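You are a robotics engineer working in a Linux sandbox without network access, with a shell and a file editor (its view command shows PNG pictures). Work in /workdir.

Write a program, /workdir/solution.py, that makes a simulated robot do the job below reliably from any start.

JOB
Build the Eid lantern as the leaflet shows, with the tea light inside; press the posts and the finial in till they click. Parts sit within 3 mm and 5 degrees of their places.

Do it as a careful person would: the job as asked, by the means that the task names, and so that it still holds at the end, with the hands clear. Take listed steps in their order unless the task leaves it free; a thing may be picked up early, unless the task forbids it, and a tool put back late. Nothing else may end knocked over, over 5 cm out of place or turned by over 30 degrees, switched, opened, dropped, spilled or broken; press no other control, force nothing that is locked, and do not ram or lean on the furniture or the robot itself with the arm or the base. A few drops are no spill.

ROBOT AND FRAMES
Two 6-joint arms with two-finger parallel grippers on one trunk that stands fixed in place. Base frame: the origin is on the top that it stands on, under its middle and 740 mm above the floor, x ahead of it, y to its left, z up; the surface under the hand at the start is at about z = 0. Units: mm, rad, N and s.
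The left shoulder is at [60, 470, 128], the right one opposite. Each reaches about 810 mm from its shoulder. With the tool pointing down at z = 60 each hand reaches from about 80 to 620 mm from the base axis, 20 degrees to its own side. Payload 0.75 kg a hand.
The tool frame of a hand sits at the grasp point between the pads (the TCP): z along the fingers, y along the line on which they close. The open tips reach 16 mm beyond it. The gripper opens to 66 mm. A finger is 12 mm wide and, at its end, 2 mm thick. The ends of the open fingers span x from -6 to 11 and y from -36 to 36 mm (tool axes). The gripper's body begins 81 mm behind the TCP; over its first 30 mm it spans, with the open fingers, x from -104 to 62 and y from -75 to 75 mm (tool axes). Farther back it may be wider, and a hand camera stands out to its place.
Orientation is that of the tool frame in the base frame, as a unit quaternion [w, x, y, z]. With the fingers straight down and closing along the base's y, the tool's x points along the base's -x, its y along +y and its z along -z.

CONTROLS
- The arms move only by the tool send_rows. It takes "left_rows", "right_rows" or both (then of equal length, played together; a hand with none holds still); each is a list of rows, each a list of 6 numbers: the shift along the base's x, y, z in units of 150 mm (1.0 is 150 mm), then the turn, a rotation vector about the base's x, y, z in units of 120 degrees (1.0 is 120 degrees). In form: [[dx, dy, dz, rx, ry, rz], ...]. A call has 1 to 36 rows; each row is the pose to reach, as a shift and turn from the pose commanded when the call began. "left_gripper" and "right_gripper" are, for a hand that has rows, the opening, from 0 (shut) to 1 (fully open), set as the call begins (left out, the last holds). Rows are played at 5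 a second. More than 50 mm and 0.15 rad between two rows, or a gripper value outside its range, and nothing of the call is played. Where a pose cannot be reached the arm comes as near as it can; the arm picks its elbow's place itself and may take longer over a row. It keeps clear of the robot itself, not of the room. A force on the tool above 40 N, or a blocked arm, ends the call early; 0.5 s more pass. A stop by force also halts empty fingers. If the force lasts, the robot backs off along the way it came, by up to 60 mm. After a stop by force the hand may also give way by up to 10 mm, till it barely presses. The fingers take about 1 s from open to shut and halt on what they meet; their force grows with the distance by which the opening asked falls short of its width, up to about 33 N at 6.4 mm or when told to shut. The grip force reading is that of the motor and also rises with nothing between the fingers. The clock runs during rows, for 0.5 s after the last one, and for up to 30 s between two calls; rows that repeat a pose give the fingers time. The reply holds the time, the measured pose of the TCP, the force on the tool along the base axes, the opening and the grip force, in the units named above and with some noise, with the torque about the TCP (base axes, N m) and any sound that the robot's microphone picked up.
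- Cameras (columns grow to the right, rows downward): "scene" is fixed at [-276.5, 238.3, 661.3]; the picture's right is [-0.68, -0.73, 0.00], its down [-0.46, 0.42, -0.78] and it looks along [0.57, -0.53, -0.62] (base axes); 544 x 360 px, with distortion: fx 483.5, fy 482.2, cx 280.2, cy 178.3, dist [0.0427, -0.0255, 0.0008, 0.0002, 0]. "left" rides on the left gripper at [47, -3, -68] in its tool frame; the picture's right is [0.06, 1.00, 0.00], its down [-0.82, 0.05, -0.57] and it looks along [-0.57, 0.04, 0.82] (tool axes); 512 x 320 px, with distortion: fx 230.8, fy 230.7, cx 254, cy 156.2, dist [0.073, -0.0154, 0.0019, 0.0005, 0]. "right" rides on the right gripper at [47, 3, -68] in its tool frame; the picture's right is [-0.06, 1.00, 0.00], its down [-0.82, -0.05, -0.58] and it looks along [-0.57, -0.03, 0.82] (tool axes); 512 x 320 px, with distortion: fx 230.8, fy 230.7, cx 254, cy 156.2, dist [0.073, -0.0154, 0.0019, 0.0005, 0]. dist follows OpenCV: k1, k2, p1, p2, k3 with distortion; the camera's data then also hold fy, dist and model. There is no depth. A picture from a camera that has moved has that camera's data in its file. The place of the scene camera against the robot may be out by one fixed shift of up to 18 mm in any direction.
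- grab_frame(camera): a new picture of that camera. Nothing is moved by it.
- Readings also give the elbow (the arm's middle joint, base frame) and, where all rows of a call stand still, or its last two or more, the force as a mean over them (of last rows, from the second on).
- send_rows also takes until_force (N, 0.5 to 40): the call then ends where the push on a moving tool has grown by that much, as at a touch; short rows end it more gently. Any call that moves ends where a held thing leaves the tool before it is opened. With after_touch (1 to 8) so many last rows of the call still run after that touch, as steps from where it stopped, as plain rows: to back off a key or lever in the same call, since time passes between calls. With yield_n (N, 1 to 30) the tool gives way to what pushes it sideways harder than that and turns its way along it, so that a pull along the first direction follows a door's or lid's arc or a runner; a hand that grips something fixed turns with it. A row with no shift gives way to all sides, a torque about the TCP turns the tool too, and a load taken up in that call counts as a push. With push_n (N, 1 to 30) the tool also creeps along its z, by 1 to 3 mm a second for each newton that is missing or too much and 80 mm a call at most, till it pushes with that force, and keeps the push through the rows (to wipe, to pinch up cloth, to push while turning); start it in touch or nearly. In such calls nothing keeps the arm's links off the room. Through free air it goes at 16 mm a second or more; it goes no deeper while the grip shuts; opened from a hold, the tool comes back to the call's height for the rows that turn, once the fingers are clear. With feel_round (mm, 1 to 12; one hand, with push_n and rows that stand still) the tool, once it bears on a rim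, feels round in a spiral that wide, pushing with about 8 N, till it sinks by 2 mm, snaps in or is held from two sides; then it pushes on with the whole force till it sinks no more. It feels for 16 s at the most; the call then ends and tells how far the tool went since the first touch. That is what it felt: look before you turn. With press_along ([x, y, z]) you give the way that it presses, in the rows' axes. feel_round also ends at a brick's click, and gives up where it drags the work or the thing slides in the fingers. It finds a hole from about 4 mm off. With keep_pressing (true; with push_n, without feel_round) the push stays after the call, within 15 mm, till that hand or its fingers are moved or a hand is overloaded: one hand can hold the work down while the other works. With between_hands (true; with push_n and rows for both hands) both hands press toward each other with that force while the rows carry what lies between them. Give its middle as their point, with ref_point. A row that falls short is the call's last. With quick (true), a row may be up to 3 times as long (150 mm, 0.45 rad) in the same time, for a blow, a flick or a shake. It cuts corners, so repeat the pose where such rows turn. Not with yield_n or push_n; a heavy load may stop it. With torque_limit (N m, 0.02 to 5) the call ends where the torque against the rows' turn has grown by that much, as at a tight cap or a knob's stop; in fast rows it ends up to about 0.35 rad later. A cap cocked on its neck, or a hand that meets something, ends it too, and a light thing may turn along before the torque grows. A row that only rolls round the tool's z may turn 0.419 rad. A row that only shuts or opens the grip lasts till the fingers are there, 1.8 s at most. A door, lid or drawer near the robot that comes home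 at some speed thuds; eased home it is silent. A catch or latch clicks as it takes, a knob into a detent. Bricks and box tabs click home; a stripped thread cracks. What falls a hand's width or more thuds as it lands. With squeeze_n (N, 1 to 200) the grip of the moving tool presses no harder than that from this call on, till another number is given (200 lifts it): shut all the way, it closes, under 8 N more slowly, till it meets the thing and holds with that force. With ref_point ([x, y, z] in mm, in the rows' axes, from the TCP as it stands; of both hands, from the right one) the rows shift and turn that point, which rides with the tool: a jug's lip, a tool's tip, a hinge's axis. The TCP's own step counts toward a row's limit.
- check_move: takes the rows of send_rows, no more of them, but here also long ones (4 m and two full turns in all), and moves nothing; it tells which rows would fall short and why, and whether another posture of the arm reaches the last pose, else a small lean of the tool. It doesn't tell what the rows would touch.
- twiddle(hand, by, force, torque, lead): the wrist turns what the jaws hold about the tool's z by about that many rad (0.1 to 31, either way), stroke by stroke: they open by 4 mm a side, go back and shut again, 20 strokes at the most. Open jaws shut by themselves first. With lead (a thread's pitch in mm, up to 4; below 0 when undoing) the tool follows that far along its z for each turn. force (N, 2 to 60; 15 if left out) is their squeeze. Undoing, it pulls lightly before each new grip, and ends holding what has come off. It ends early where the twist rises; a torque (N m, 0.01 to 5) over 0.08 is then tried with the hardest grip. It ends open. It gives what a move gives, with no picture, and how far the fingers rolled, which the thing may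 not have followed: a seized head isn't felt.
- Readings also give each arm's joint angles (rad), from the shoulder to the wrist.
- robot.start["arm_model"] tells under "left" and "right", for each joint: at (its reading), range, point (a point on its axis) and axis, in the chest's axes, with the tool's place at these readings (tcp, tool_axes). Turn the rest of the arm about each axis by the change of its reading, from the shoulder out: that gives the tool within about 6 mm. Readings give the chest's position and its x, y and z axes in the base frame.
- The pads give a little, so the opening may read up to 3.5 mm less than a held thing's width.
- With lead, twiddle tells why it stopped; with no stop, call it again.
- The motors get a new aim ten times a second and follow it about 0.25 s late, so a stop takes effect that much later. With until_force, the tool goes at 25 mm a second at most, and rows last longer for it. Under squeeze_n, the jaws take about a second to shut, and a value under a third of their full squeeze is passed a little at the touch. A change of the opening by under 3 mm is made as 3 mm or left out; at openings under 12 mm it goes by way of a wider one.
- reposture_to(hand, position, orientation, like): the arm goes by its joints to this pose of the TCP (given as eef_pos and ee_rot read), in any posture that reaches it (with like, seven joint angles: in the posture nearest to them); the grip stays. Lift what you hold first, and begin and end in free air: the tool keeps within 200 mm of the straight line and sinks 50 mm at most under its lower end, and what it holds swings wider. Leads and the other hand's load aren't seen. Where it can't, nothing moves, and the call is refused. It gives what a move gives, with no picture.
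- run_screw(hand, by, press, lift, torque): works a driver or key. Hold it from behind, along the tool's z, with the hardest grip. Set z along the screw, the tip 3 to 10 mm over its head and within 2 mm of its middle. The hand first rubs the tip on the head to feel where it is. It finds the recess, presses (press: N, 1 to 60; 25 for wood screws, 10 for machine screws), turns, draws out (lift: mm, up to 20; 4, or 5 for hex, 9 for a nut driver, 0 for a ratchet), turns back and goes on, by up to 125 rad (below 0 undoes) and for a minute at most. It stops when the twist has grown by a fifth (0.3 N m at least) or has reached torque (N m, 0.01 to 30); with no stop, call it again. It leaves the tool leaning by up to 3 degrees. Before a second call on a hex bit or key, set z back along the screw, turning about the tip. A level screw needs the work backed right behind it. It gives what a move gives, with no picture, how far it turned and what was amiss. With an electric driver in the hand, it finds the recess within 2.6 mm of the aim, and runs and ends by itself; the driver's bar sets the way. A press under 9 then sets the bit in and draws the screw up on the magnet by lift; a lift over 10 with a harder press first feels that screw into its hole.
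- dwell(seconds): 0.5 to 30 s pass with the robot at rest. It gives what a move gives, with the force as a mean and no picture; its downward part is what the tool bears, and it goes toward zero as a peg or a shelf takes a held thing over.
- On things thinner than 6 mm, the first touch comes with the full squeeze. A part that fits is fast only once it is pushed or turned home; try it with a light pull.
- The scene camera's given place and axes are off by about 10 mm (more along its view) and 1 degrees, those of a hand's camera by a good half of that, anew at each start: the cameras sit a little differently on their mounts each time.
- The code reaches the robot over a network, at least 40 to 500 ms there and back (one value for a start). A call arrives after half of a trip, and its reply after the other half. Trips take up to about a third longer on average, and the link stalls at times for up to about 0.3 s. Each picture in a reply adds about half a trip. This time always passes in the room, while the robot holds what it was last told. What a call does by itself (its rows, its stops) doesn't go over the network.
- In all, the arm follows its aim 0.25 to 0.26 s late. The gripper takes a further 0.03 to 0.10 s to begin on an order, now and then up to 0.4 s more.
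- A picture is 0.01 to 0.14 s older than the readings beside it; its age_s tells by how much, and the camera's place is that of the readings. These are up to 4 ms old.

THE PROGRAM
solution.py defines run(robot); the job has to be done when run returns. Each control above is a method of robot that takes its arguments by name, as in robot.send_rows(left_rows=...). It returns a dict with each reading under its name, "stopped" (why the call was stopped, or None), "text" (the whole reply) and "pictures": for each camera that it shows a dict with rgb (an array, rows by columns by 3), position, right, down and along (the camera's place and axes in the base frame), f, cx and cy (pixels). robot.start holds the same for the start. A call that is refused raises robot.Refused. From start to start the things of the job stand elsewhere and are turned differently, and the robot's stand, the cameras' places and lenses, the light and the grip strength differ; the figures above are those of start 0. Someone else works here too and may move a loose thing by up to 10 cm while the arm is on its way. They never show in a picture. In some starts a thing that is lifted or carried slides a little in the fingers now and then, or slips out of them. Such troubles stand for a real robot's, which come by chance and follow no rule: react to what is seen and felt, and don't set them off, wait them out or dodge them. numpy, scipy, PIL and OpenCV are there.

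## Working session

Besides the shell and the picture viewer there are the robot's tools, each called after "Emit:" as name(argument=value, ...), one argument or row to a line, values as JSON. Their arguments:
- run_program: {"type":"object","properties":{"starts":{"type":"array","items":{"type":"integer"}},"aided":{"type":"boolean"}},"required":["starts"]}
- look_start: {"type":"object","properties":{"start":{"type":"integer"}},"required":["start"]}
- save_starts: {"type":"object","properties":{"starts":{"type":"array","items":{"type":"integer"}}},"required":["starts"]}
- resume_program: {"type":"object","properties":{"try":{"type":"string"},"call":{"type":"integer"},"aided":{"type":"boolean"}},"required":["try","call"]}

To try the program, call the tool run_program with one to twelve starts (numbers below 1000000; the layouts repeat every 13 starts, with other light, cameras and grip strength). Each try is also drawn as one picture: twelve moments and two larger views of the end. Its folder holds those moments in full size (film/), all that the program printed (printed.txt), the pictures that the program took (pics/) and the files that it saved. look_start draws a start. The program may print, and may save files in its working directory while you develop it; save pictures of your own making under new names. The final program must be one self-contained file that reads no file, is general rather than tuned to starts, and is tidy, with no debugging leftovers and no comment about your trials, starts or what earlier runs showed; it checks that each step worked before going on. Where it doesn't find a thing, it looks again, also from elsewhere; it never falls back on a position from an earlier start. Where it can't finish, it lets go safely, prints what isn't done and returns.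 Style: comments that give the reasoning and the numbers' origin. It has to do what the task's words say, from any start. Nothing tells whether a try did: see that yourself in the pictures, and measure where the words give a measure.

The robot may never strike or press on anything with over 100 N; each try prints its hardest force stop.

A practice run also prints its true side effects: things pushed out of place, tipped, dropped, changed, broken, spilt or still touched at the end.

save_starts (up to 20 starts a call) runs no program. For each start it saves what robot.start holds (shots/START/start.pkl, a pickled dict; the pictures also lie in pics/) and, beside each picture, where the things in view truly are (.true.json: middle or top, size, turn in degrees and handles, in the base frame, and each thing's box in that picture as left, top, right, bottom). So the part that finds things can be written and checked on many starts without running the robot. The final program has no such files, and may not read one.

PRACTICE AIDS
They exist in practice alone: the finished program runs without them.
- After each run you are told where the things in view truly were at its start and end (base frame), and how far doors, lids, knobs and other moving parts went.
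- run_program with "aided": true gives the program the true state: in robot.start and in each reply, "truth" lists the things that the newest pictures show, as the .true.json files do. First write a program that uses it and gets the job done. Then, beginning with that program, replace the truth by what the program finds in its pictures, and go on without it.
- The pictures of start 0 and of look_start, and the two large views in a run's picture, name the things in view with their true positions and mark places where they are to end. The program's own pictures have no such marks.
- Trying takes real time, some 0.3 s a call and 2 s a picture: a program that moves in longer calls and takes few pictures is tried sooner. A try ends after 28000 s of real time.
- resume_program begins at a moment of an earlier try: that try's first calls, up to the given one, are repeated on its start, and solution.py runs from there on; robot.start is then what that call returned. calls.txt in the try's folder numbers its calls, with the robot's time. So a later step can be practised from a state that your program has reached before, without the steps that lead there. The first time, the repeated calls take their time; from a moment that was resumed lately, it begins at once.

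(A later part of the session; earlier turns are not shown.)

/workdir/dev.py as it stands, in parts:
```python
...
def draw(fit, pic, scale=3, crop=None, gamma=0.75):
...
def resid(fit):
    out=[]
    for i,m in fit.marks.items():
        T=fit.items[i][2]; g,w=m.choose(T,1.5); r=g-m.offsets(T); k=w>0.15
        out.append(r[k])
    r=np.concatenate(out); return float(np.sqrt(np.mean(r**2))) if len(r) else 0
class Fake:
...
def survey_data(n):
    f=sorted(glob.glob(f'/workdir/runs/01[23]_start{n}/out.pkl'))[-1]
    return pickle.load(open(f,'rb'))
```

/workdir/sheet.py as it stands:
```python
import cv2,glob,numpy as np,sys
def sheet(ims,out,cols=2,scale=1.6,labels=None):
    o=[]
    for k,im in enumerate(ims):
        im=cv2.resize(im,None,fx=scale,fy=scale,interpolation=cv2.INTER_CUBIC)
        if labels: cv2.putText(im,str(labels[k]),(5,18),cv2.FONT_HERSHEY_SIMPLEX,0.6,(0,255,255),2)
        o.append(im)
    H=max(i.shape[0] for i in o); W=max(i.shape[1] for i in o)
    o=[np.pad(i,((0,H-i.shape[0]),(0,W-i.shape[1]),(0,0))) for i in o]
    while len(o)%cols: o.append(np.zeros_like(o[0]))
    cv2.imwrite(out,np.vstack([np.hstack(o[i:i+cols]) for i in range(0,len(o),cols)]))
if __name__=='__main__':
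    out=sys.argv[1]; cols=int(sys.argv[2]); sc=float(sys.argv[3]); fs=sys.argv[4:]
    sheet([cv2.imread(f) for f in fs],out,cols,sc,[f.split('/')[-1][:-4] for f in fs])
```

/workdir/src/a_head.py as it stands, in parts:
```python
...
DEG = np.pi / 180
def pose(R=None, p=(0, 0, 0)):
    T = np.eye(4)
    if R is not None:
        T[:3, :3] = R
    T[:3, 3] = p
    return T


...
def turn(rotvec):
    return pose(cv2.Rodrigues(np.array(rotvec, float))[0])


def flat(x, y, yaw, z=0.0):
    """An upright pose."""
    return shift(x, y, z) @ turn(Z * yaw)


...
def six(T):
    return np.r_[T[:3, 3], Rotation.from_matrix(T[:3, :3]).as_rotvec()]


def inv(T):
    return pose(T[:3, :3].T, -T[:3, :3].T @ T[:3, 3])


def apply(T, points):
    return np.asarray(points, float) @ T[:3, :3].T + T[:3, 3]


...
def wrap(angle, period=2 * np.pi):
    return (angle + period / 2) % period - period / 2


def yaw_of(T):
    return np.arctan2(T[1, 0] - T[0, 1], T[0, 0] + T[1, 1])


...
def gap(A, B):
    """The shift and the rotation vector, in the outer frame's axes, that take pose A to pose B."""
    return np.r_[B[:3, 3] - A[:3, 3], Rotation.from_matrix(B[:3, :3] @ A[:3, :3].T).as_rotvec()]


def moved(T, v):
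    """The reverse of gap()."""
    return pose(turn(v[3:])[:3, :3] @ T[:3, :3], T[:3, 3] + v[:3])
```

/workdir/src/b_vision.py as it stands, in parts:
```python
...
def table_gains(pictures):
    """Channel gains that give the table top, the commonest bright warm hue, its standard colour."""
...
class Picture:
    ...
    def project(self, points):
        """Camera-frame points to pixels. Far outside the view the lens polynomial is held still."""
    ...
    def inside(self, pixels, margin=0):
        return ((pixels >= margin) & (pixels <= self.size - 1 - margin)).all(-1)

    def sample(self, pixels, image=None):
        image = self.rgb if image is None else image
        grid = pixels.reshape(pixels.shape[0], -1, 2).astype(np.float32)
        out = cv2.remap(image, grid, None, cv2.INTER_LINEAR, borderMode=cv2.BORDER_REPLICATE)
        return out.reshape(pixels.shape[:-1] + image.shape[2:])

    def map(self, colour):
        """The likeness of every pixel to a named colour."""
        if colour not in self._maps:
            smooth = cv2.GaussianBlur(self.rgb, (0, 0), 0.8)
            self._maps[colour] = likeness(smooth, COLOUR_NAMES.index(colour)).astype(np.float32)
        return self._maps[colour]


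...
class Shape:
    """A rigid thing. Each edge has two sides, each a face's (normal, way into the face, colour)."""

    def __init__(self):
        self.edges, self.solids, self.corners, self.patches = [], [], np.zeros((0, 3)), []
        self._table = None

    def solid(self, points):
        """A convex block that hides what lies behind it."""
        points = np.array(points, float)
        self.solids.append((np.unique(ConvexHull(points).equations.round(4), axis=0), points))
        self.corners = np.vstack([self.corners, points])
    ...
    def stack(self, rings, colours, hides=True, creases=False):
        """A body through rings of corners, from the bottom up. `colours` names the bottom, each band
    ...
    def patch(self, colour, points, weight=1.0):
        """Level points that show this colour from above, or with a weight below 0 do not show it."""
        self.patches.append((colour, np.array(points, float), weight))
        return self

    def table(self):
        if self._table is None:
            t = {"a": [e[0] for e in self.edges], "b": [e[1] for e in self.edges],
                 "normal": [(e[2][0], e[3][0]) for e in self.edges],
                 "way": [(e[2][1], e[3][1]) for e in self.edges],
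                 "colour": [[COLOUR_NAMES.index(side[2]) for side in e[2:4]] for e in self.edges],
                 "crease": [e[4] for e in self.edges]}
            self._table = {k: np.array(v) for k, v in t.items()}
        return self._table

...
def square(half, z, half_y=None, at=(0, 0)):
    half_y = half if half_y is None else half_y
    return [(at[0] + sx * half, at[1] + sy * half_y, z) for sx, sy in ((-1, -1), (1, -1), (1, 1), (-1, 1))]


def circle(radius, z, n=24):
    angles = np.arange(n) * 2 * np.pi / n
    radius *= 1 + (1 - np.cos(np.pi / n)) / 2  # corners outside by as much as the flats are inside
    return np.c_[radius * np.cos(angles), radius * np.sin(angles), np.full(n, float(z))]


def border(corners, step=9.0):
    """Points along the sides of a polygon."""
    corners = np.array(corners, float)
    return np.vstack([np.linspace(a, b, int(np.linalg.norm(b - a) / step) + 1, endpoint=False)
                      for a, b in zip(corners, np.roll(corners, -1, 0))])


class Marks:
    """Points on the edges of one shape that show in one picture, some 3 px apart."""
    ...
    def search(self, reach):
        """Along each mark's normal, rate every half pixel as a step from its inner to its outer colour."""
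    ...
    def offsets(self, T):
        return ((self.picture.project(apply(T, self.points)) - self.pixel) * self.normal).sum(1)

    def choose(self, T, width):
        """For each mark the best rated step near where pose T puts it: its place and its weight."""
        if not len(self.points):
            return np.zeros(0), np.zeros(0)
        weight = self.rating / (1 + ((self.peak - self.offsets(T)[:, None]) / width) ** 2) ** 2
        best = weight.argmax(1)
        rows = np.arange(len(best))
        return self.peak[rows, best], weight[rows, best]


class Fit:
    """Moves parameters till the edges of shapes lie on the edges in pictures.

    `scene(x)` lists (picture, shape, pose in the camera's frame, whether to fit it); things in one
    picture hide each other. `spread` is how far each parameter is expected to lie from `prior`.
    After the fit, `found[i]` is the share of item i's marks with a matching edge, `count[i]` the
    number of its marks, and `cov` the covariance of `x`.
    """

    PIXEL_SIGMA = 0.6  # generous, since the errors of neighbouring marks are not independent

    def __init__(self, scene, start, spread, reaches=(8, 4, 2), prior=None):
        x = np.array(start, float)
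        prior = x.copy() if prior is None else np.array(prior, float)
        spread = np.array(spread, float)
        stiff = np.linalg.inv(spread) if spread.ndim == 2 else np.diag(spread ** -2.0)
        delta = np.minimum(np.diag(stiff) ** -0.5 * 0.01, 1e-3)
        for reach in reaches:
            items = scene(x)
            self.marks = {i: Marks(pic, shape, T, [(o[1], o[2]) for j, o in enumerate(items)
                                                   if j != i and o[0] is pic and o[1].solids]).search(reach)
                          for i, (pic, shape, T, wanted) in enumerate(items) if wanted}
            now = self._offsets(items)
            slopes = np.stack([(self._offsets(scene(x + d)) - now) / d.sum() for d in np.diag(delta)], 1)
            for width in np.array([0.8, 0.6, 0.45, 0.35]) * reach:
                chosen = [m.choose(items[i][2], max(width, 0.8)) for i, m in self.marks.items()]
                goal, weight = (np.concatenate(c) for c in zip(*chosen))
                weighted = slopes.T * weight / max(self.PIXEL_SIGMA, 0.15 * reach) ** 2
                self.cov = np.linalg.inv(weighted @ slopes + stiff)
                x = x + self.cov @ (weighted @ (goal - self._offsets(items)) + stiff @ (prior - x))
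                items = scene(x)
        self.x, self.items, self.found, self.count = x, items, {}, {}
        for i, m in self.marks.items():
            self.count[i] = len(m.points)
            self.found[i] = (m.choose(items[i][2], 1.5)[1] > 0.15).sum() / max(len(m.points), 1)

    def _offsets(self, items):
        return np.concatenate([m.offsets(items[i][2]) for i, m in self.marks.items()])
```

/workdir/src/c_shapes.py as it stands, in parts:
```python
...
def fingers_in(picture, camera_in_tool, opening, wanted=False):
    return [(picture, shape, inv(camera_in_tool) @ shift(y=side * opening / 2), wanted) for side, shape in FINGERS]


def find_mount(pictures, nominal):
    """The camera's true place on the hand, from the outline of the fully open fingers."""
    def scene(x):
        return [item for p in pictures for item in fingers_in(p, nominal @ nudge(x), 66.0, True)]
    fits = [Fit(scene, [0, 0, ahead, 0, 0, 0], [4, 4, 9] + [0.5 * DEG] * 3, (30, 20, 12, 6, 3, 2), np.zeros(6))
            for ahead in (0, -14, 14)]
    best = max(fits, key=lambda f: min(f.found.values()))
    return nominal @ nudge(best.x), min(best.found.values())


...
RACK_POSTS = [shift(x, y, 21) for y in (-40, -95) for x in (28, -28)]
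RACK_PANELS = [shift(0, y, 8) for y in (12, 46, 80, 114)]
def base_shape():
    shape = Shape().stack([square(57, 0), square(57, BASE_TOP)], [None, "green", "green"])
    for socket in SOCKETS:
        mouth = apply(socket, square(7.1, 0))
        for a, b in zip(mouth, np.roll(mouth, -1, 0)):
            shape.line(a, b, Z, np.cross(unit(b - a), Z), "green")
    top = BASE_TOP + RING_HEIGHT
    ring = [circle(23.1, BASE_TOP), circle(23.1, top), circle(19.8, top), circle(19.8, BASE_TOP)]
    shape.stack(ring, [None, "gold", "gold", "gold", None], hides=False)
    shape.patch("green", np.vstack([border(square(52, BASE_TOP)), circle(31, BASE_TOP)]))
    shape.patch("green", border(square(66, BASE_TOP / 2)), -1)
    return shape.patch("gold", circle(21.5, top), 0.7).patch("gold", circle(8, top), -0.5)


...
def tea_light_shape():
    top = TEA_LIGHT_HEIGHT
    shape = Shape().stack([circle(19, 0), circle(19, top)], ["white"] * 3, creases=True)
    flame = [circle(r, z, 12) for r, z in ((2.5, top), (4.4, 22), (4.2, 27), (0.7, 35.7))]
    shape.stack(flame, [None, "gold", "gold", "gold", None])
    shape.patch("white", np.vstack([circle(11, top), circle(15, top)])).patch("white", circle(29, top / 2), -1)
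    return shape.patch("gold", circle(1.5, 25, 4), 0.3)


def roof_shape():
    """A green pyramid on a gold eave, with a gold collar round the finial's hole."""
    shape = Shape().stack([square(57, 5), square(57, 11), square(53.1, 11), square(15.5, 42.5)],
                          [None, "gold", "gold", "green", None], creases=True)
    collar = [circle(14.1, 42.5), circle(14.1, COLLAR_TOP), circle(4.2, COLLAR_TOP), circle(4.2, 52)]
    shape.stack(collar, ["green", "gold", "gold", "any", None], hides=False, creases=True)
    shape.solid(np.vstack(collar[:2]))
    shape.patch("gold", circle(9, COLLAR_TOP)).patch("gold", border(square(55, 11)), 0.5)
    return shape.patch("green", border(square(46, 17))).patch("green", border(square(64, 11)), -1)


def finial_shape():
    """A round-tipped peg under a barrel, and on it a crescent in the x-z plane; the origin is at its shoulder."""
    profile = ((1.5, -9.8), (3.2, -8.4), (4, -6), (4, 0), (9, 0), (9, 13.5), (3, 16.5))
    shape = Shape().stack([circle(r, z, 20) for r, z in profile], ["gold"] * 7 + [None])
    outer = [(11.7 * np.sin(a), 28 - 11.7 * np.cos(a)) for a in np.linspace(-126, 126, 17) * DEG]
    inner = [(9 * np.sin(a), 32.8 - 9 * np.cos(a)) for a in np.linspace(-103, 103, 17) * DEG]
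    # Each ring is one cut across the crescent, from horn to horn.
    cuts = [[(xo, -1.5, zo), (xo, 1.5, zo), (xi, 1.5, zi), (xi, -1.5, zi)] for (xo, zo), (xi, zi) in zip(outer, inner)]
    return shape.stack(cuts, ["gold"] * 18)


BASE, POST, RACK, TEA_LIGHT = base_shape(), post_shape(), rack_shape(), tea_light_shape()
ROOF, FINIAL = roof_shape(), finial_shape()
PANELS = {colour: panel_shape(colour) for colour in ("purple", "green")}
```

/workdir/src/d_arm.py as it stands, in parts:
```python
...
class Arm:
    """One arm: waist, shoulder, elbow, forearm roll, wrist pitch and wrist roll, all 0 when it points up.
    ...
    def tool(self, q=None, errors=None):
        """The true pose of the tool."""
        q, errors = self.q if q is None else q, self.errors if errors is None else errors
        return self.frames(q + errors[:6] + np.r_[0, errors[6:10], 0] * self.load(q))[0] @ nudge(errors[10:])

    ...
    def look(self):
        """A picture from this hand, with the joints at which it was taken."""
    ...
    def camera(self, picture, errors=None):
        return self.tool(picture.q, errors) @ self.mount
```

View /workdir/tmp/s.png

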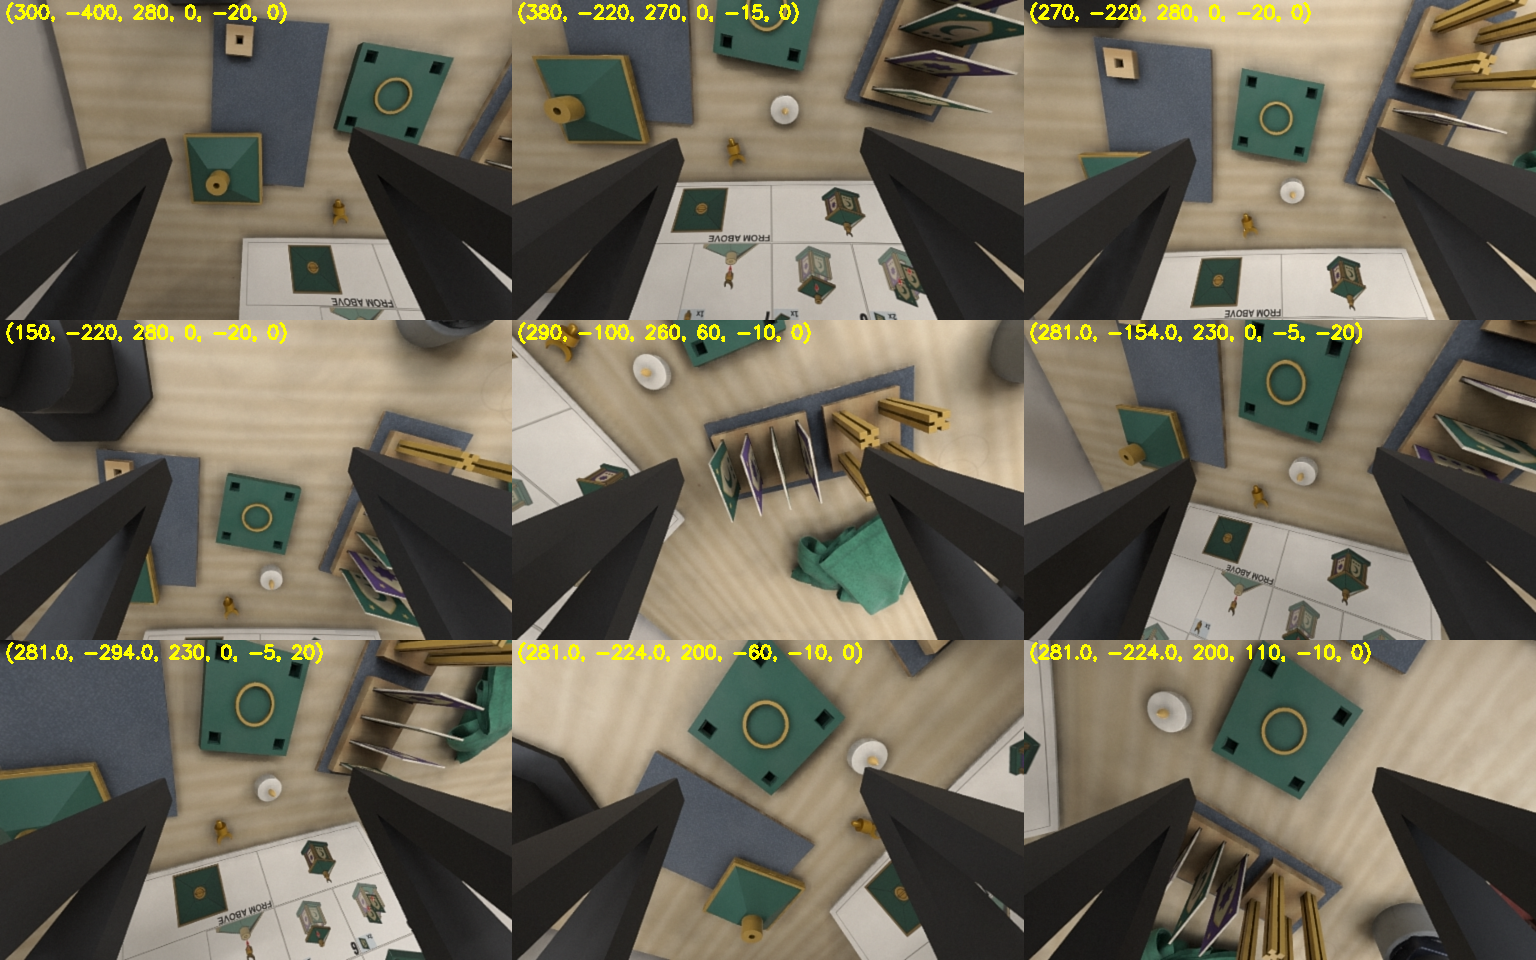

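```bash
cd /workdir; python3 - <<'EOF'
s=open('src/b_vision.py').read()
old=s[s.index("class Fit:"):]
new='''class Fit:
    """Moves parameters till the edges of shapes lie on the edges in pictures.

    `scene(x)` lists (picture, shape, pose in the camera's frame, whether to fit it); things in one
    picture hide each other. `cov` says how far the parameters may lie from 0. Each item's edges are
    sought as far off as that allows, `reach` px at the most, and then ever nearer. After the fit,
    `found[i]` is the share of item i's marks with a matching edge and `count[i]` their number.
    """

    PIXEL_SIGMA = 0.6  # generous, since the errors of neighbouring marks are not independent

    def __init__(self, scene, cov, start=None, reach=20.0):
        self.x = np.zeros(len(cov)) if start is None else np.array(start, float)
        self.items, stiff = scene(self.x), np.linalg.inv(cov)
        deltas = np.minimum(np.diag(cov) ** 0.5 * 0.01, 1e-3)
        for last_round in range(9, -1, -1):
            self.marks = {i: Marks(pic, shape, T, [(o[1], o[2]) for j, o in enumerate(self.items)
                                                   if j != i and o[0] is pic and o[1].solids])
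                          for i, (pic, shape, T, wanted) in enumerate(self.items) if wanted}
            slopes = self._slopes(scene, deltas)
            doubts = {i: np.sqrt(((s @ cov) * s).sum(1).max(initial=0)) for i, s in slopes.items()}
            reaches = {i: np.ceil(np.clip(3 * doubt, 2, reach)) for i, doubt in doubts.items()}
            for i, m in self.marks.items():
                m.search(reaches[i])
            slopes = np.vstack(list(slopes.values()))
            sigma = np.concatenate([np.full(len(m.points), max(self.PIXEL_SIGMA, 0.15 * reaches[i]))
                                    for i, m in self.marks.items()])
            for narrowing in (0.8, 0.6, 0.45, 0.35):
                chosen = [m.choose(self.items[i][2], max(narrowing * reaches[i], 0.8)) for i, m in self.marks.items()]
                miss, weight = (np.concatenate(c) for c in zip(*chosen))
                weighted = slopes.T * weight / sigma ** 2
                self.cov = np.linalg.inv(weighted @ slopes + stiff)
                self.x = self.x + self.cov @ (weighted @ miss - stiff @ self.x)
                self.items = scene(self.x)
            if max(reaches.values()) <= 2 or not last_round:
                break
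            reach = max(np.floor(0.55 * max(reaches.values())), 2)
        self.surprise = np.sqrt(self.x @ stiff @ self.x)
        self.count = {i: len(m.points) for i, m in self.marks.items()}
        self.found = {i: (m.choose(self.items[i][2], 1.5)[1] > 0.15).sum() / max(self.count[i], 1)
                      for i, m in self.marks.items()}

    def _slopes(self, scene, deltas):
        """For each item, how far its marks move across their edges for a unit of each parameter."""
        now = {i: m.offsets(self.items[i][2]) for i, m in self.marks.items()}
        slopes = {i: np.zeros((len(offsets), len(deltas))) for i, offsets in now.items()}
        for k, delta in enumerate(np.diag(deltas)):
            items = scene(self.x + delta)
            for i, m in self.marks.items():
                if np.abs(items[i][2] - self.items[i][2]).max() > 1e-11:
                    slopes[i][:, k] = (m.offsets(items[i][2]) - now[i]) / deltas[k]
        return slopes
'''
s=s.replace(old,new)
old=s[s.index("    def choose(self, T, width):"):s.index("class Fit:")]
new='''    def choose(self, T, width):
        """For each mark the best rated step near where pose T puts it: how far off it is, and its weight."""
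        if not len(self.points):
            return np.zeros(0), np.zeros(0)
        miss = self.peak - self.offsets(T)[:, None]
        weight = self.rating / (1 + (miss / width) ** 2) ** 2
        best = np.arange(len(miss)), weight.argmax(1)
        return miss[best], weight[best]


'''
s=s.replace(old,new)
s=s.replace('''        self.edges, self.solids, self.corners, self.patches = [], [], np.zeros((0, 3)), []
''','''        self.edges, self.solids, self.corners, self.patches = [], [], np.zeros((0, 3)), []
        self.rest, self.repeats = np.eye(4), 2 * np.pi
''')
s=s.replace('''    """A rigid thing. Each edge has two sides, each a face's (normal, way into the face, colour)."""''','''    """A rigid thing. Each edge has two sides, each a face's (normal, way into the face, colour).

    `rest` is how it lies on a level top, and it looks the same when turned there by `repeats`."""''')
s=s.replace('''    def table(self):''','''    def lying(self, repeats, rest=None):
        self.repeats, self.rest = repeats, self.rest if rest is None else rest
        return self

    def table(self):''')
s=s.replace("Level points that show this colour from above, or with a weight below 0 do not show it.","Level points that show this colour from above as it rests; with a weight below 0, that do not.")
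open('src/b_vision.py','w').write(s)

s=open('src/c_shapes.py').read()
s=s.replace('''    fits = [Fit(scene, [0, 0, ahead, 0, 0, 0], [4, 4, 9] + [0.5 * DEG] * 3, (30, 20, 12, 6, 3, 2), np.zeros(6))
            for ahead in (0, -14, 14)]''','''    cov = np.diag(np.square([4, 4, 9] + [0.5 * DEG] * 3))
    fits = [Fit(scene, cov, [0, 0, ahead, 0, 0, 0], 30) for ahead in (0, -14, 14)]''')
s=s.replace('''.patch("gold", circle(8, top), -0.5)''','''.patch("gold", circle(8, top), -0.5).lying(90 * DEG)''')
s=s.replace('''circle(1.5, 25, 4), 0.3)''','''circle(1.5, 25, 4), 0.3).lying(0)''')
s=s.replace('''border(square(64, 11)), -1)''','''border(square(64, 11)), -1).lying(90 * DEG)''')
s=s.replace('''    return shape.stack(cuts, ["gold"] * 18)
''','''    shape.stack(cuts, ["gold"] * 18)
    # It lies with its crescent level, toward +x.
    shape.patch("gold", [(x, y, 13) for x in (2, 7, 12) for y in (-5, 0, 5)] + [(19, y, 10) for y in (-4, 0, 4)])
    shape.patch("gold", [(x, y, 10) for x in (-5, 24, 29) for y in ((0,) if x < 0 else (-9.5, 9.5))], 0.3)
    shape.patch("gold", border(square(32, 8, 18, (12, 0))), -1.5)
    return shape.lying(2 * np.pi, pose(np.array([Y, Z, X]).T, (0, 0, 9)))
''')
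open('src/c_shapes.py','w').write(s)
s=open('dev.py').read()
s=s.replace("r=g-m.offsets(T); k","r=g; k")
open('dev.py','w').write(s)
EOF
cat > src/e_world.py <<'EOF'


# ---------------------------------------------------------------- where things are

class Thing:
    """A shape with its pose on what carries it: the table (None), another thing, or the arm."""

    def __init__(self, name, shape, slot):
        self.name, self.shape, self.slot = name, shape, slot
        self.pose, self.on = None, None


class World:
    """The things' poses and the arm's errors, with one covariance for all (an extended Kalman filter).

    Every picture so improves both, and most of all the place of a held part against its target."""

    def __init__(self, arm):
        self.arm, self.things = arm, []
        self.cov = np.diag(arm.ERROR_SPREAD ** 2)
        self.last_q = arm.q

    def add(self, name, shape):
        thing = Thing(name, shape, len(self.cov) + np.arange(6))
        self.cov = np.pad(self.cov, (0, 6))
        self.things.append(thing)
        return thing

    def put(self, thing, T, spread, on=None):
        """Start afresh with a thing. `spread` is for a shift and a turn in its carrier's axes."""
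        thing.pose, thing.on = T, on
        self.cov[thing.slot] = 0
        self.cov[:, thing.slot] = 0
        self.doubt(thing, spread)

    def doubt(self, thing, spread):
        self.cov[thing.slot, thing.slot] += np.square(spread)

    def where(self, thing):
        carrier = np.eye(4) if thing.on is None else self.arm.tool() if thing.on is self.arm else self.where(thing.on)
        return carrier @ thing.pose

    def known(self, thing):
        return thing.pose is not None and (thing.on in (None, self.arm) or self.known(thing.on))

    def fit(self, picture, wanted, seeds=(), reach=20.0):
        """Fit the wanted things to a picture, changing nothing yet. `seeds` are (thing, pose) to begin from."""
        arm = self.arm
        free = list(dict.fromkeys(list(wanted) + [t.on for t in wanted if isinstance(t.on, Thing)]))
        shown = list(wanted) + [t for t in self.things if self.known(t) and t not in wanted]
        slots = np.concatenate([np.arange(len(arm.errors))] + [t.slot for t in free])
        part = {t: slice(len(arm.errors) + 6 * k, len(arm.errors) + 6 * k + 6) for k, t in enumerate(free)}
        fingers = fingers_in(picture, arm.mount, picture.opening)

        def scene(x):
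            to_camera = {arm: inv(arm.mount), None: inv(arm.camera(picture, arm.errors + x[:len(arm.errors)]))}

            def place(t):
                if t not in to_camera:
                    to_camera[t] = place(t.on) @ (moved(t.pose, x[part[t]]) if t in part else t.pose)
                return to_camera[t]
            return [(picture, t.shape, place(t), t in wanted) for t in shown] + fingers

        # What the error model leaves out grows with the way that the joints have come since the last fit.
        cov = self.cov.copy()
        way = np.linalg.norm(picture.q - self.last_q)
        seat = np.arange(len(arm.errors) - 6, len(arm.errors))
        cov[seat, seat] += np.repeat([0.4, 0.08 * DEG], 3) ** 2 * min(way + 0.02, 1.5)
        start = np.zeros(len(slots))
        for thing, T in seeds:
            start[part[thing]] = gap(thing.pose, T)
        fit = Fit(scene, cov[np.ix_(slots, slots)], start, reach)
        fit.picture, fit.slots, fit.before = picture, slots, cov
        fit.shares = {t: fit.found[i] for i, t in enumerate(wanted)}
        fit.counts = {t: fit.count[i] for i, t in enumerate(wanted)}
        return fit

    def keep(self, fit):
        """Take a fit over. What was not in it follows as far as its errors go together with those that were."""
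        inner = fit.before[np.ix_(fit.slots, fit.slots)]
        gain = np.linalg.solve(inner, fit.before[fit.slots]).T
        change = gain @ fit.x
        cov = fit.before - gain @ (inner - fit.cov) @ gain.T
        self.cov, self.last_q = (cov + cov.T) / 2, fit.picture.q
        self.arm.errors = self.arm.errors + change[:len(self.arm.errors)]
        for thing in self.things:
            if thing.pose is not None:
                thing.pose = moved(thing.pose, change[thing.slot])


class Plan:
    """The table from above, put together from pictures: colour maps at any height on a 2.5 mm grid."""

    CELL = 2.5

    def __init__(self, arm, pictures, low, high):
        self.low = np.array(low, float)
        self.xy = np.stack(np.meshgrid(*[np.arange(a, b, self.CELL) for a, b in zip(low, high)]), -1)
        self.views, self._maps = [], {}
        for picture in pictures:
            free = np.ones(picture.rgb.shape[:2], np.float32)
            for _, finger, T, _ in fingers_in(picture, arm.mount, picture.opening):
                for _, corners in finger.solids:
                    ends = apply(T, corners)
                    lines = np.vstack([np.linspace(a, ends, 12).reshape(-1, 3) for a in ends])
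                    outline = picture.project(lines[lines[:, 2] > 6]).clip(-2000, 2000)
                    cv2.fillConvexPoly(free, cv2.convexHull(outline.astype(np.int32)), 0)
            self.views.append((picture, inv(arm.camera(picture)), cv2.erode(free, np.ones((7, 7)))))

    def colour(self, colour, z):
        """The mean likeness to a colour at height z, and where any picture shows that level."""
        if (colour, z) not in self._maps:
            total = weight = 0
            for picture, to_camera, free in self.views:
                points = apply(to_camera, np.dstack([self.xy, np.full(self.xy.shape[:2], z)]))
                pixels = picture.project(points)
                # Steep views count most, since tall things hide least in them.
                steep = (inv(to_camera)[2, 3] - z) / np.linalg.norm(points, axis=2)
                shows = picture.sample(pixels, free) * picture.inside(pixels, 1) * (points[..., 2] > 20) * steep ** 6
                total, weight = total + shows * picture.sample(pixels, picture.map(colour)), weight + shows
            self._maps[colour, z] = (total / np.maximum(weight, 1e-6)).astype(np.float32), weight > 0.01
        return self._maps[colour, z]

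    def sweep(self, shape, floor=0.0, allowed=True, most=3):
        """The best places for a shape by its colour patches, as (score up to 1, pose), the best first."""
        reach = max(np.abs(points[:, :2]).max() for _, points, _ in shape.patches) * 1.45
        half = int(reach / self.CELL) + 1
        yaws = np.linspace(0, shape.repeats, int(shape.repeats * min(reach, 130) / 8) + 1, endpoint=False)
        best, best_yaw = np.full(self.xy.shape[:2], -9.0), np.zeros(self.xy.shape[:2])
        for yaw in yaws:
            score = 0
            for colour, points, weight in shape.patches:
                like, seen = self.colour(colour, points[0, 2] + floor)
                cells = np.round(apply(turn(Z * yaw), points)[:, :2] / self.CELL).astype(int) + half
                kernel = np.zeros((2 * half + 1,) * 2, np.float32)
                np.add.at(kernel, (cells[:, 1], cells[:, 0]), weight / len(cells))
                # What no picture shows neither speaks for a place nor against it.
                score = score + cv2.filter2D(np.where(seen, like, np.float32(0.3)), -1, kernel)
            best_yaw, best = np.where(score > best, yaw, best_yaw), np.maximum(best, score)
        best = np.where(allowed, best / sum(max(weight, 0) for _, _, weight in shape.patches), -9)
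        places = []
        for _ in range(most):
            cell = np.unravel_index(best.argmax(), best.shape)
            places.append((best[cell], flat(*self.xy[cell], best_yaw[cell], floor) @ shape.rest))
            best[np.linalg.norm(self.xy - self.xy[cell], axis=2) < 30] = -9
        return places
EOF
cat >> dev.py <<'EOF'
def setup(n,D=None):
    D=survey_data(n) if D is None else D
    R=Arm(Fake(n),'right')
    R.gains=table_gains([d['data']['rgb'] for d in D[:5]])
    P=[]
    for d in D:
        class G:
            def grab_frame(s,camera): return {'pictures':{'right':d['data']}}
        R.robot=G(); R.read=d['read']; R.q=d['q']; R.opening=d['opening']
        P.append(R.look())
    R.mount,share=find_mount(P[:2],R.nominal_mount)
    tr={}
    for d in D:
        for t in d['truth']: tr[(t['name'],tuple(t['centre']))]=t
    return R,P,list(tr.values()),share
def tpose(tr,name): 
    t=[t for t in tr if name in t['name']][0]; return t
EOF
cat > t2.py <<'EOF'
from dev import *
import time
for n in range(13):
    t0=time.time()
    R,P,tr,share=setup(n)
    t1=time.time()
    o=[]
    pl=Plan(R,[P[2]],(30,-680),(620,200))
    for nm,sh in (('base',BASE),):
        t=tpose(tr,nm)
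        for sc,T in pl.sweep(sh,most=2): o.append('%s %.2f %s %.0f'%(nm,sc,T[:2,3]-t['centre'][:2],wrap(yaw_of(T)-t['yaw']*DEG,sh.repeats)/DEG))
    t2=time.time()
    pl=Plan(R,[P[4]],(30,-300),(620,200))
    for nm,sh in (('rack',RACK),):
        t=tpose(tr,nm)
        for sc,T in pl.sweep(sh,most=2): o.append('%s %.2f %s %.0f'%(nm,sc,T[:2,3]-t['centre'][:2],wrap(yaw_of(T)-t['yaw']*DEG,sh.repeats)/DEG))
    print(n,'%.2f'%share,six(inv(R.nominal_mount)@R.mount)*[1,1,1,57,57,57],R.gains,*o,'%.1f %.1f %.1f'%(t1-t0,t2-t1,time.time()-t2))
EOF
python3 t2.py
```

```text
0 0.99 [ 1.45 -0.78 -8.47  0.18 -0.25  0.15] [1.08 1.06 1.02] base 0.46 [12.5 -7.5] 1 base 0.19 [  0. -35.] -4 rack 0.32 [19.5 -4.5] 3 rack 0.24 [-120.5   10.5] 174 0.4 0.5 3.0
1 0.96 [ 2.35  3.03  7.91  0.06 -0.49 -0.49] [1.01 0.97 0.92] base 0.55 [ 1. -4.] 0 base 0.23 [  63.5 -241.5] 43 rack 0.38 [ 2.  -2.5] 3 rack 0.28 [-133.   -12.5] -179 0.5 0.5 3.0
2 0.98 [ 4.3   1.24 -2.82 -0.07 -0.09  0.46] [0.93 0.91 0.87] base 0.52 [-7.5  5.5] 4 base 0.19 [22.5  3. ] 4 rack 0.45 [-11.   -1.5] 4 rack 0.25 [-103.5   33.5] 91 0.5 0.6 2.7
3 0.98 [ 2.07  1.26 -2.96  0.4   0.38 -0.27] [1.02 1.02 0.97] base 0.47 [-20.   -8.5] 2 base 0.30 [-232.5 -131. ] -7 rack 0.35 [ -8.  -12.5] -0 rack 0.25 [-103.   25.] 94 0.4 0.5 3.1
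4 0.96 [ 1.7  -5.21 15.57 -0.57 -0.19 -0.15] [0.85 0.84 0.82] base 0.52 [-6.  13.5] -2 base 0.28 [  79.  -121.5] 8 rack 0.41 [-9. 10.] 2 rack 0.32 [-141.5   22.5] 180 0.5 0.5 2.8
5 0.83 [ 0.95  5.76 -1.16 -0.18  0.44  0.22] [1.09 1.04 1.  ] base 0.43 [ 21.  -11.5] -7 base 0.20 [26.  18.5] -7 rack 0.21 [37.5  9. ] -5 rack 0.16 [70.  9.] -5 0.5 0.5 2.7
6 0.96 [ 0.01  1.06 -8.37 -0.47  0.39 -0.87] [0.99 0.92 0.88] base 0.52 [-5.5 -3. ] 1 base 0.20 [ -20.5 -300.5] -22 rack 0.29 [-2.5 -4. ] 1 rack 0.25 [-137.5   11. ] 179 0.4 0.5 2.7
7 0.93 [ 3.09  3.8   3.09 -0.04 -0.52  0.42] [0.95 0.92 0.86] base 0.52 [-4.5 -0.5] -3 base 0.20 [-34.5  27. ] -3 rack 0.32 [7.  8.5] -0 rack 0.24 [-133.   21.] 178 0.4 0.4 2.6
8 0.99 [-1.04 -6.86  6.97  0.34 -0.19  0.22] [1.02 1.01 0.97] base 0.52 [-3.5 -3.5] -2 base 0.19 [ 26.5 -11. ] -2 rack 0.37 [-0.5  3. ] -2 rack 0.29 [-130.5   45.5] 179 0.4 0.6 2.8
9 0.97 [-4.92  2.71  8.7   0.12 -0.45  0.19] [0.94 0.92 0.88] base 0.54 [15.5 -9.5] 3 base 0.22 [250.5 -94.5] -6 rack 0.34 [17.5 -9. ] 2 rack 0.21 [67.5  3.5] 2 0.3 0.5 2.3
10 0.99 [  0.3    1.61 -18.32   0.11  -0.24   0.14] [1.   0.94 0.85] base 0.51 [-3.5 14.5] 1 base 0.28 [-186.    54.5] 29 rack 0.36 [-10.5  12. ] 2 rack 0.30 [-148.    7.] 177 0.3 0.5 2.3
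11 0.96 [ 3.02  4.51 -1.38 -0.21 -0.25  0.53] [0.94 0.91 0.88] base 0.53 [ 5.5 -7.5] -2 base 0.24 [-239.5   32.5] -7 rack 0.35 [ 7. 11.] -3 rack 0.26 [-130.5   16. ] 178 0.4 0.5 2.7
12 0.96 [-2.57 -0.81 -6.51  0.47 -0.22 -0.07] [1.03 0.95 0.88] base 0.52 [-5. 21.] -3 base 0.21 [  35. -199.] -22 rack 0.34 [-6. 19.] -0 rack 0.28 [-138.5   49. ] 178 0.5 0.5 2.5
```

```bash
cd /workdir; cat > t3.py <<'EOF'
from dev import *
import time
LEVEL=np.array([25,25,0.05,1e-4,1e-4,8*DEG])
ims=[]
for n in map(int,sys.argv[1:]):
    R,P,tr,share=setup(n)
    W=World(R); base=W.add('base',BASE); rack=W.add('rack',RACK)
    posts=[W.add('post',POST) for _ in range(4)]; panels=[W.add('panel',PANELS[c]) for c in ('purple','green')*2]
    for t,T in zip(posts,RACK_POSTS): W.put(t,T,[.3,.3,.1,.3*DEG,.3*DEG,1*DEG],rack)
    for t,T in zip(panels,RACK_PANELS): W.put(t,T,[.5,.5,.1,2*DEG,.1*DEG,.5*DEG],rack)
    sc,T=Plan(R,[P[2]],(30,-680),(620,200)).sweep(BASE)[0]
    W.put(base,T,LEVEL); f=W.fit(P[2],[base],reach=12); W.keep(f)
    o=['%.2f'%f.shares[base]]
    for k in (1,3,0,4):
        f=W.fit(P[k],[base],reach=30)
        if f.counts[base]>40 and f.shares[base]>.5: W.keep(f)
        o.append('%d:%.2f/%d s%.1f'%(k,f.shares[base],f.counts[base],f.surprise))
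    sc,T=Plan(R,[P[4]],(30,-300),(620,200)).sweep(RACK)[0]
    W.put(rack,T,LEVEL); t0=time.time(); f=W.fit(P[4],[rack]+posts+panels,reach=10); W.keep(f); t1=time.time()-t0
    ims.append(draw(f,P[4],2,(0,0,512,260)))
    print(n,*o,'rack %.2f'%sc,np.array(list(f.shares.values())),'%.1fs'%t1)
    o=[]
    for k in [2,1]+list(range(5,len(P))):
        C0=inv(R.camera(P[k]))@W.where(base)
        f=W.fit(P[k],[base,rack]+posts+panels,reach=20); W.keep(f)
        C1=inv(R.camera(P[k]))@W.where(base)
        e=six(inv(C0)@C1)
        o.append('%d:%.2f %.2f s%.1f %.1fmm %.1fd|'%(k,f.shares[base],f.shares[rack],f.surprise,np.linalg.norm(e[:3]),np.linalg.norm(e[3:])/DEG))
    print('  ',*o)
    o=[]
    for t,nm in ((base,'base'),(rack,'rack')):
        tt=tpose(tr,nm); o.append('%s %s %.1f'%(nm,t.pose[:2,3]-tt['centre'][:2],wrap(yaw_of(t.pose)-tt['yaw']*DEG,t.shape.repeats)/DEG))
    print('  ',*o,R.errors[:10]/DEG,R.errors[10:13],R.errors[13:]/DEG)
sheet(ims[:4],'tmp/s.png',2,0.8)
EOF
python3 t3.py 0 1 2 3 4 5 6 7 8 9 10 11 12
```

```text
0 0.92 1:0.92/165 s1.0 3:0.94/123 s0.3 0:0.97/75 s0.5 4:0.96/173 s0.5 rack 0.34 [0.68 1.   1.   0.99 0.99 0.42 0.48 0.36 0.48] 0.3s
   2:0.94 0.85 s2.0 0.4mm 0.1d| 1:0.92 0.94 s1.7 0.3mm 0.1d| 5:0.95 0.91 s1.6 1.2mm 0.1d| 6:0.96 0.00 s0.6 0.5mm 0.1d| 7:0.95 0.81 s1.5 0.3mm 0.2d| 8:0.93 0.93 s2.1 0.4mm 0.2d|
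   base [-7.09  8.57] 1.1 rack [-9.63  6.21] 0.4 [-0.02  0.3   0.05  3.21  0.58  0.34 -0.22 -0.13 -0.21  0.24] [-0.87  0.32  1.64] [-0.23 -0.08 -0.06]
1 0.95 1:0.97/211 s1.1 3:0.95/124 s0.8 0:0.98/52 s0.8 4:0.95/156 s0.6 rack 0.39 [0.71 0.95 1.   0.9  0.   0.46 0.66 0.68 0.46] 0.4s
   2:0.94 0.98 s1.8 0.7mm 0.1d| 1:0.97 0.97 s2.1 0.5mm 0.1d| 5:0.96 0.93 s1.5 1.1mm 0.1d| 6:0.95 0.67 s0.5 0.5mm 0.1d| 7:0.98 0.91 s2.4 1.1mm 0.2d| 8:0.94 0.98 s1.7 0.3mm 0.1d|
   base [0.92 2.62] 0.2 rack [0.66 2.44] 0.7 [-0.01  0.81 -0.17  0.76 -0.38  0.88 -0.34 -0.13 -0.15 -0.08] [ 0.01 -0.09  1.88] [-0.24 -0.2   0.02]
2 0.93 1:0.95/202 s1.4 3:0.96/139 s0.8 0:0.93/116 s0.4 4:0.98/93 s0.5 rack 0.48 [0.97 0.98 0.95 0.97 0.98 0.61 0.7  0.42 0.36] 0.3s
   2:0.91 0.96 s2.0 0.8mm 0.2d| 1:0.93 0.93 s1.7 0.8mm 0.0d| 5:0.97 0.91 s2.0 0.6mm 0.1d| 6:0.95 0.99 s1.3 0.7mm 0.1d| 7:0.97 0.00 s1.0 0.7mm 0.0d| 8:0.96 0.94 s1.8 0.6mm 0.2d| 9:0.95 0.94 s1.1 0.4mm 0.1d|
   base [ 5.96 -2.35] -0.7 rack [ 7.67 -2.14] -0.4 [ 0.01  0.22 -0.09 -1.34 -1.12  2.91 -0.1   0.03 -0.24 -0.2 ] [-0.26 -0.12  2.67] [-0.21 -0.13  0.07]
3 0.91 1:0.93/164 s0.5 3:0.88/129 s0.6 0:1.00/7 s0.2 4:0.92/145 s0.8 rack 0.35 [0.85 1.   0.94 0.97 0.95 0.48 0.68 0.67 0.64] 0.3s
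   2:0.91 0.77 s2.1 0.9mm 0.2d| 1:0.91 0.89 s2.5 1.0mm 0.1d| 5:0.94 0.74 s1.8 1.2mm 0.2d| 6:0.96 0.00 s1.4 1.4mm 0.1d| 7:0.94 0.74 s2.5 0.8mm 0.3d| 8:0.94 0.86 s1.2 0.7mm 0.1d|
   base [13.52 -3.98] -0.6 rack [15.53 -2.19] -0.2 [ 0.01  0.75 -0.97 -2.13 -2.53 -0.35 -0.31  0.33  0.45  0.2 ] [-0.06  0.35  2.18] [-0.32 -0.17 -0.02]
4 0.96 1:0.98/88 s0.7 3:0.93/151 s0.8 0:0.95/202 s1.0 4:0.98/88 s0.5 rack 0.42 [0.71 0.87 0.94 0.85 0.98 0.66 0.75 0.65 0.69] 0.4s
   2:0.95 0.83 s2.4 0.5mm 0.1d| 1:1.00 0.72 s3.0 0.7mm 0.2d| 5:0.93 0.89 s2.5 0.8mm 0.1d| 6:0.91 0.90 s2.2 0.7mm 0.2d| 7:0.95 0.97 s1.4 0.5mm 0.1d| 8:0.95 0.92 s2.3 0.9mm 0.1d| 9:0.91 0.97 s1.5 0.3mm 0.1d|
   base [-0.62 -4.04] -0.6 rack [ 2.46 -4.71] -0.4 [ 0.01 -0.37  0.8  -2.13  0.25  0.01  0.05 -0.01 -0.27 -0.27] [-0.78  0.21  2.98] [-0.1  -0.16 -0.03]
5 0.96 1:0.96/89 s2.1 3:0.90/126 s1.5 0:0.96/96 s0.4 4:0.97/193 s0.8 rack 0.23 [0.63 0.   0.   0.97 0.   0.55 0.49 0.27 0.21] 0.3s
   2:0.97 0.83 s1.7 0.4mm 0.1d| 1:0.95 0.93 s1.0 0.2mm 0.1d| 5:0.96 0.85 s1.8 1.2mm 0.1d| 6:0.97 1.00 s0.7 0.1mm 0.1d| 7:0.98 0.90 s1.6 0.3mm 0.0d| 8:0.95 0.94 s1.4 0.3mm 0.1d|
   base [-8.29  4.81] 0.6 rack [-10.03   3.88] 0.2 [-0.02  0.44 -0.18  2.18  1.96 -6.19 -0.11 -0.19 -0.07 -0.11] [-0.25  0.38  1.97] [-0.11 -0.12 -0.07]
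6 0.94 1:0.95/219 s0.5 3:0.96/138 s0.4 0:0.97/97 s0.7 4:0.95/157 s0.6 rack 0.30 [0.75 0.83 0.96 1.   0.   0.35 0.53 0.44 0.56] 0.3s
   2:0.94 0.99 s2.4 0.5mm 0.1d| 1:0.95 0.95 s2.4 0.7mm 0.1d| 5:0.94 0.80 s1.3 1.1mm 0.1d| 6:0.94 0.00 s1.0 0.9mm 0.1d| 7:0.94 0.92 s2.3 0.7mm 0.3d| 8:0.95 0.92 s1.4 0.1mm 0.1d|
   base [ 5.18 -2.24] -0.2 rack [ 6.36 -1.99] -0.4 [-0.    0.75  0.04 -1.19 -0.71 -0.46 -0.4  -0.24 -0.2   0.06] [-0.31 -0.25  1.79] [-0.35 -0.24  0.05]
7 0.97 1:0.97/218 s1.4 3:0.96/119 s0.9 0:0.89/46 s0.4 4:0.93/94 s1.2 rack 0.33 [0.87 0.97 0.5  0.98 1.   0.4  0.55 0.52 0.47] 0.3s
   2:0.97 0.96 s2.3 0.5mm 0.2d| 1:0.98 0.99 s2.6 0.4mm 0.2d| 5:0.94 0.97 s1.4 0.5mm 0.1d| 6:0.96 0.94 s1.7 0.7mm 0.1d| 7:0.96 0.00 s0.7 0.4mm 0.0d| 8:0.97 0.95 s1.3 0.7mm 0.1d| 9:0.94 0.97 s0.5 0.2mm 0.1d|
   base [ 0.56 -3.11] -0.5 rack [ 1.91 -1.62] -0.1 [-0.01  0.89 -0.45 -1.33  1.1  -2.93 -0.38 -0.1   0.25 -0.01] [-0.42  0.22  2.76] [-0.18 -0.1  -0.01]
8 0.97 1:0.96/105 s0.9 3:0.96/146 s0.6 0:0.97/170 s0.7 4:1.00/44 s0.3 rack 0.37 [0.87 0.98 0.91 0.98 0.93 0.42 0.42 0.55 0.74] 0.3s
   2:0.96 0.87 s1.8 0.3mm 0.1d| 1:0.96 0.97 s2.3 0.3mm 0.1d| 5:0.93 0.82 s2.0 0.3mm 0.1d| 6:0.97 0.83 s2.0 0.2mm 0.1d| 7:0.96 0.80 s1.1 0.4mm 0.1d| 8:0.97 0.93 s1.3 0.7mm 0.1d| 9:0.96 0.93 s1.6 0.4mm 0.1d|
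   base [ 1.96 -2.16] 0.1 rack [ 2.75 -1.54] -0.7 [ 0.    0.37 -0.06 -0.93 -0.03 -2.39 -0.14 -0.17  0.11 -0.07] [-0.19 -0.24  2.71] [-0.2  -0.16 -0.04]
9 0.93 1:0.97/218 s1.4 3:0.90/146 s0.7 0:0.97/59 s0.3 4:0.91/135 s0.8 rack 0.37 [0.88 0.96 0.93 1.   0.97 0.39 0.51 0.54 0.68] 0.3s
   2:0.92 0.76 s2.4 0.7mm 0.2d| 1:0.96 0.94 s3.3 1.0mm 0.1d| 5:0.95 0.91 s1.3 0.3mm 0.1d| 6:0.93 0.79 s1.0 0.7mm 0.1d| 7:0.97 0.00 s0.8 0.6mm 0.1d| 8:0.95 0.91 s2.2 0.5mm 0.2d| 9:0.93 0.97 s0.8 0.4mm 0.1d|
   base [-5.39 10.26] 0.7 rack [-9.51  8.59] 1.4 [-0.01  0.15 -0.03  3.93  0.02  1.73 -0.15 -0.11 -0.15 -0.13] [-0.07  0.04  2.32] [-0.28 -0.06 -0.03]
10 0.90 1:0.92/193 s0.6 3:0.87/112 s0.9 0:1.00/45 s0.8 4:0.91/180 s0.9 rack 0.35 [0.54 0.96 0.96 0.97 0.97 0.09 0.42 0.43 0.44] 0.3s
   2:0.90 0.86 s3.3 0.6mm 0.1d| 1:0.93 0.95 s3.1 0.8mm 0.1d| 5:0.92 0.94 s1.3 1.0mm 0.1d| 6:0.95 0.00 s0.8 0.4mm 0.1d| 7:0.94 0.84 s2.4 0.6mm 0.3d| 8:0.93 0.94 s1.1 0.3mm 0.1d|
   base [-0.45 -5.81] -1.0 rack [ 1.92 -2.64] -0.2 [ 0.01  0.31  0.14 -1.99  1.14  0.6  -0.15 -0.19 -0.1   0.02] [ 0.07 -0.8   2.2 ] [-0.37 -0.16  0.01]
11 0.92 1:0.95/195 s1.6 3:0.88/138 s0.5 0:0.88/58 s1.4 4:0.93/103 s0.8 rack 0.37 [0.99 0.74 0.96 0.97 0.71 0.48 0.65 0.63 0.68] 0.3s
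   2:0.93 0.49 s2.0 0.4mm 0.2d| 1:0.94 0.59 s2.5 0.1mm 0.1d| 5:0.92 0.58 s1.6 0.5mm 0.2d| 6:0.93 0.71 s1.2 0.8mm 0.1d| 7:0.97 0.00 s0.5 0.4mm 0.1d| 8:0.95 0.90 s2.8 0.4mm 0.4d| 9:0.94 0.98 s1.7 0.3mm 0.2d|
   base [-7.17  0.26] 0.2 rack [-8.49  0.75] 0.4 [-0.01  0.14  0.17  0.46  1.55 -3.09 -0.06  0.11 -0.41 -0.15] [-0.48 -0.21  1.48] [-0.25 -0.27  0.02]
12 0.95 1:0.97/111 s1.2 3:0.92/145 s0.8 0:0.96/161 s0.8 4:0.94/160 s0.4 rack 0.34 [0.79 0.96 0.95 0.92 0.   0.31 0.51 0.44 0.71] 0.2s
   2:0.94 0.94 s3.5 0.7mm 0.2d| 1:0.96 0.92 s3.4 1.0mm 0.2d| 5:0.92 0.84 s2.5 0.7mm 0.2d| 6:0.95 0.88 s2.5 0.9mm 0.2d| 7:0.96 0.74 s1.3 0.5mm 0.1d| 8:0.95 0.79 s3.2 0.8mm 0.4d| 9:0.93 0.98 s2.1 0.8mm 0.1d|
   base [ 0.78 -6.6 ] -1.4 rack [ 5.   -6.14] -1.1 [ 0.01  0.76 -1.02 -3.51  2.45 -1.89 -0.33  0.19  0.62  0.24] [-0.01 -0.26  3.69] [-0.23 -0.13 -0.2 ]
```

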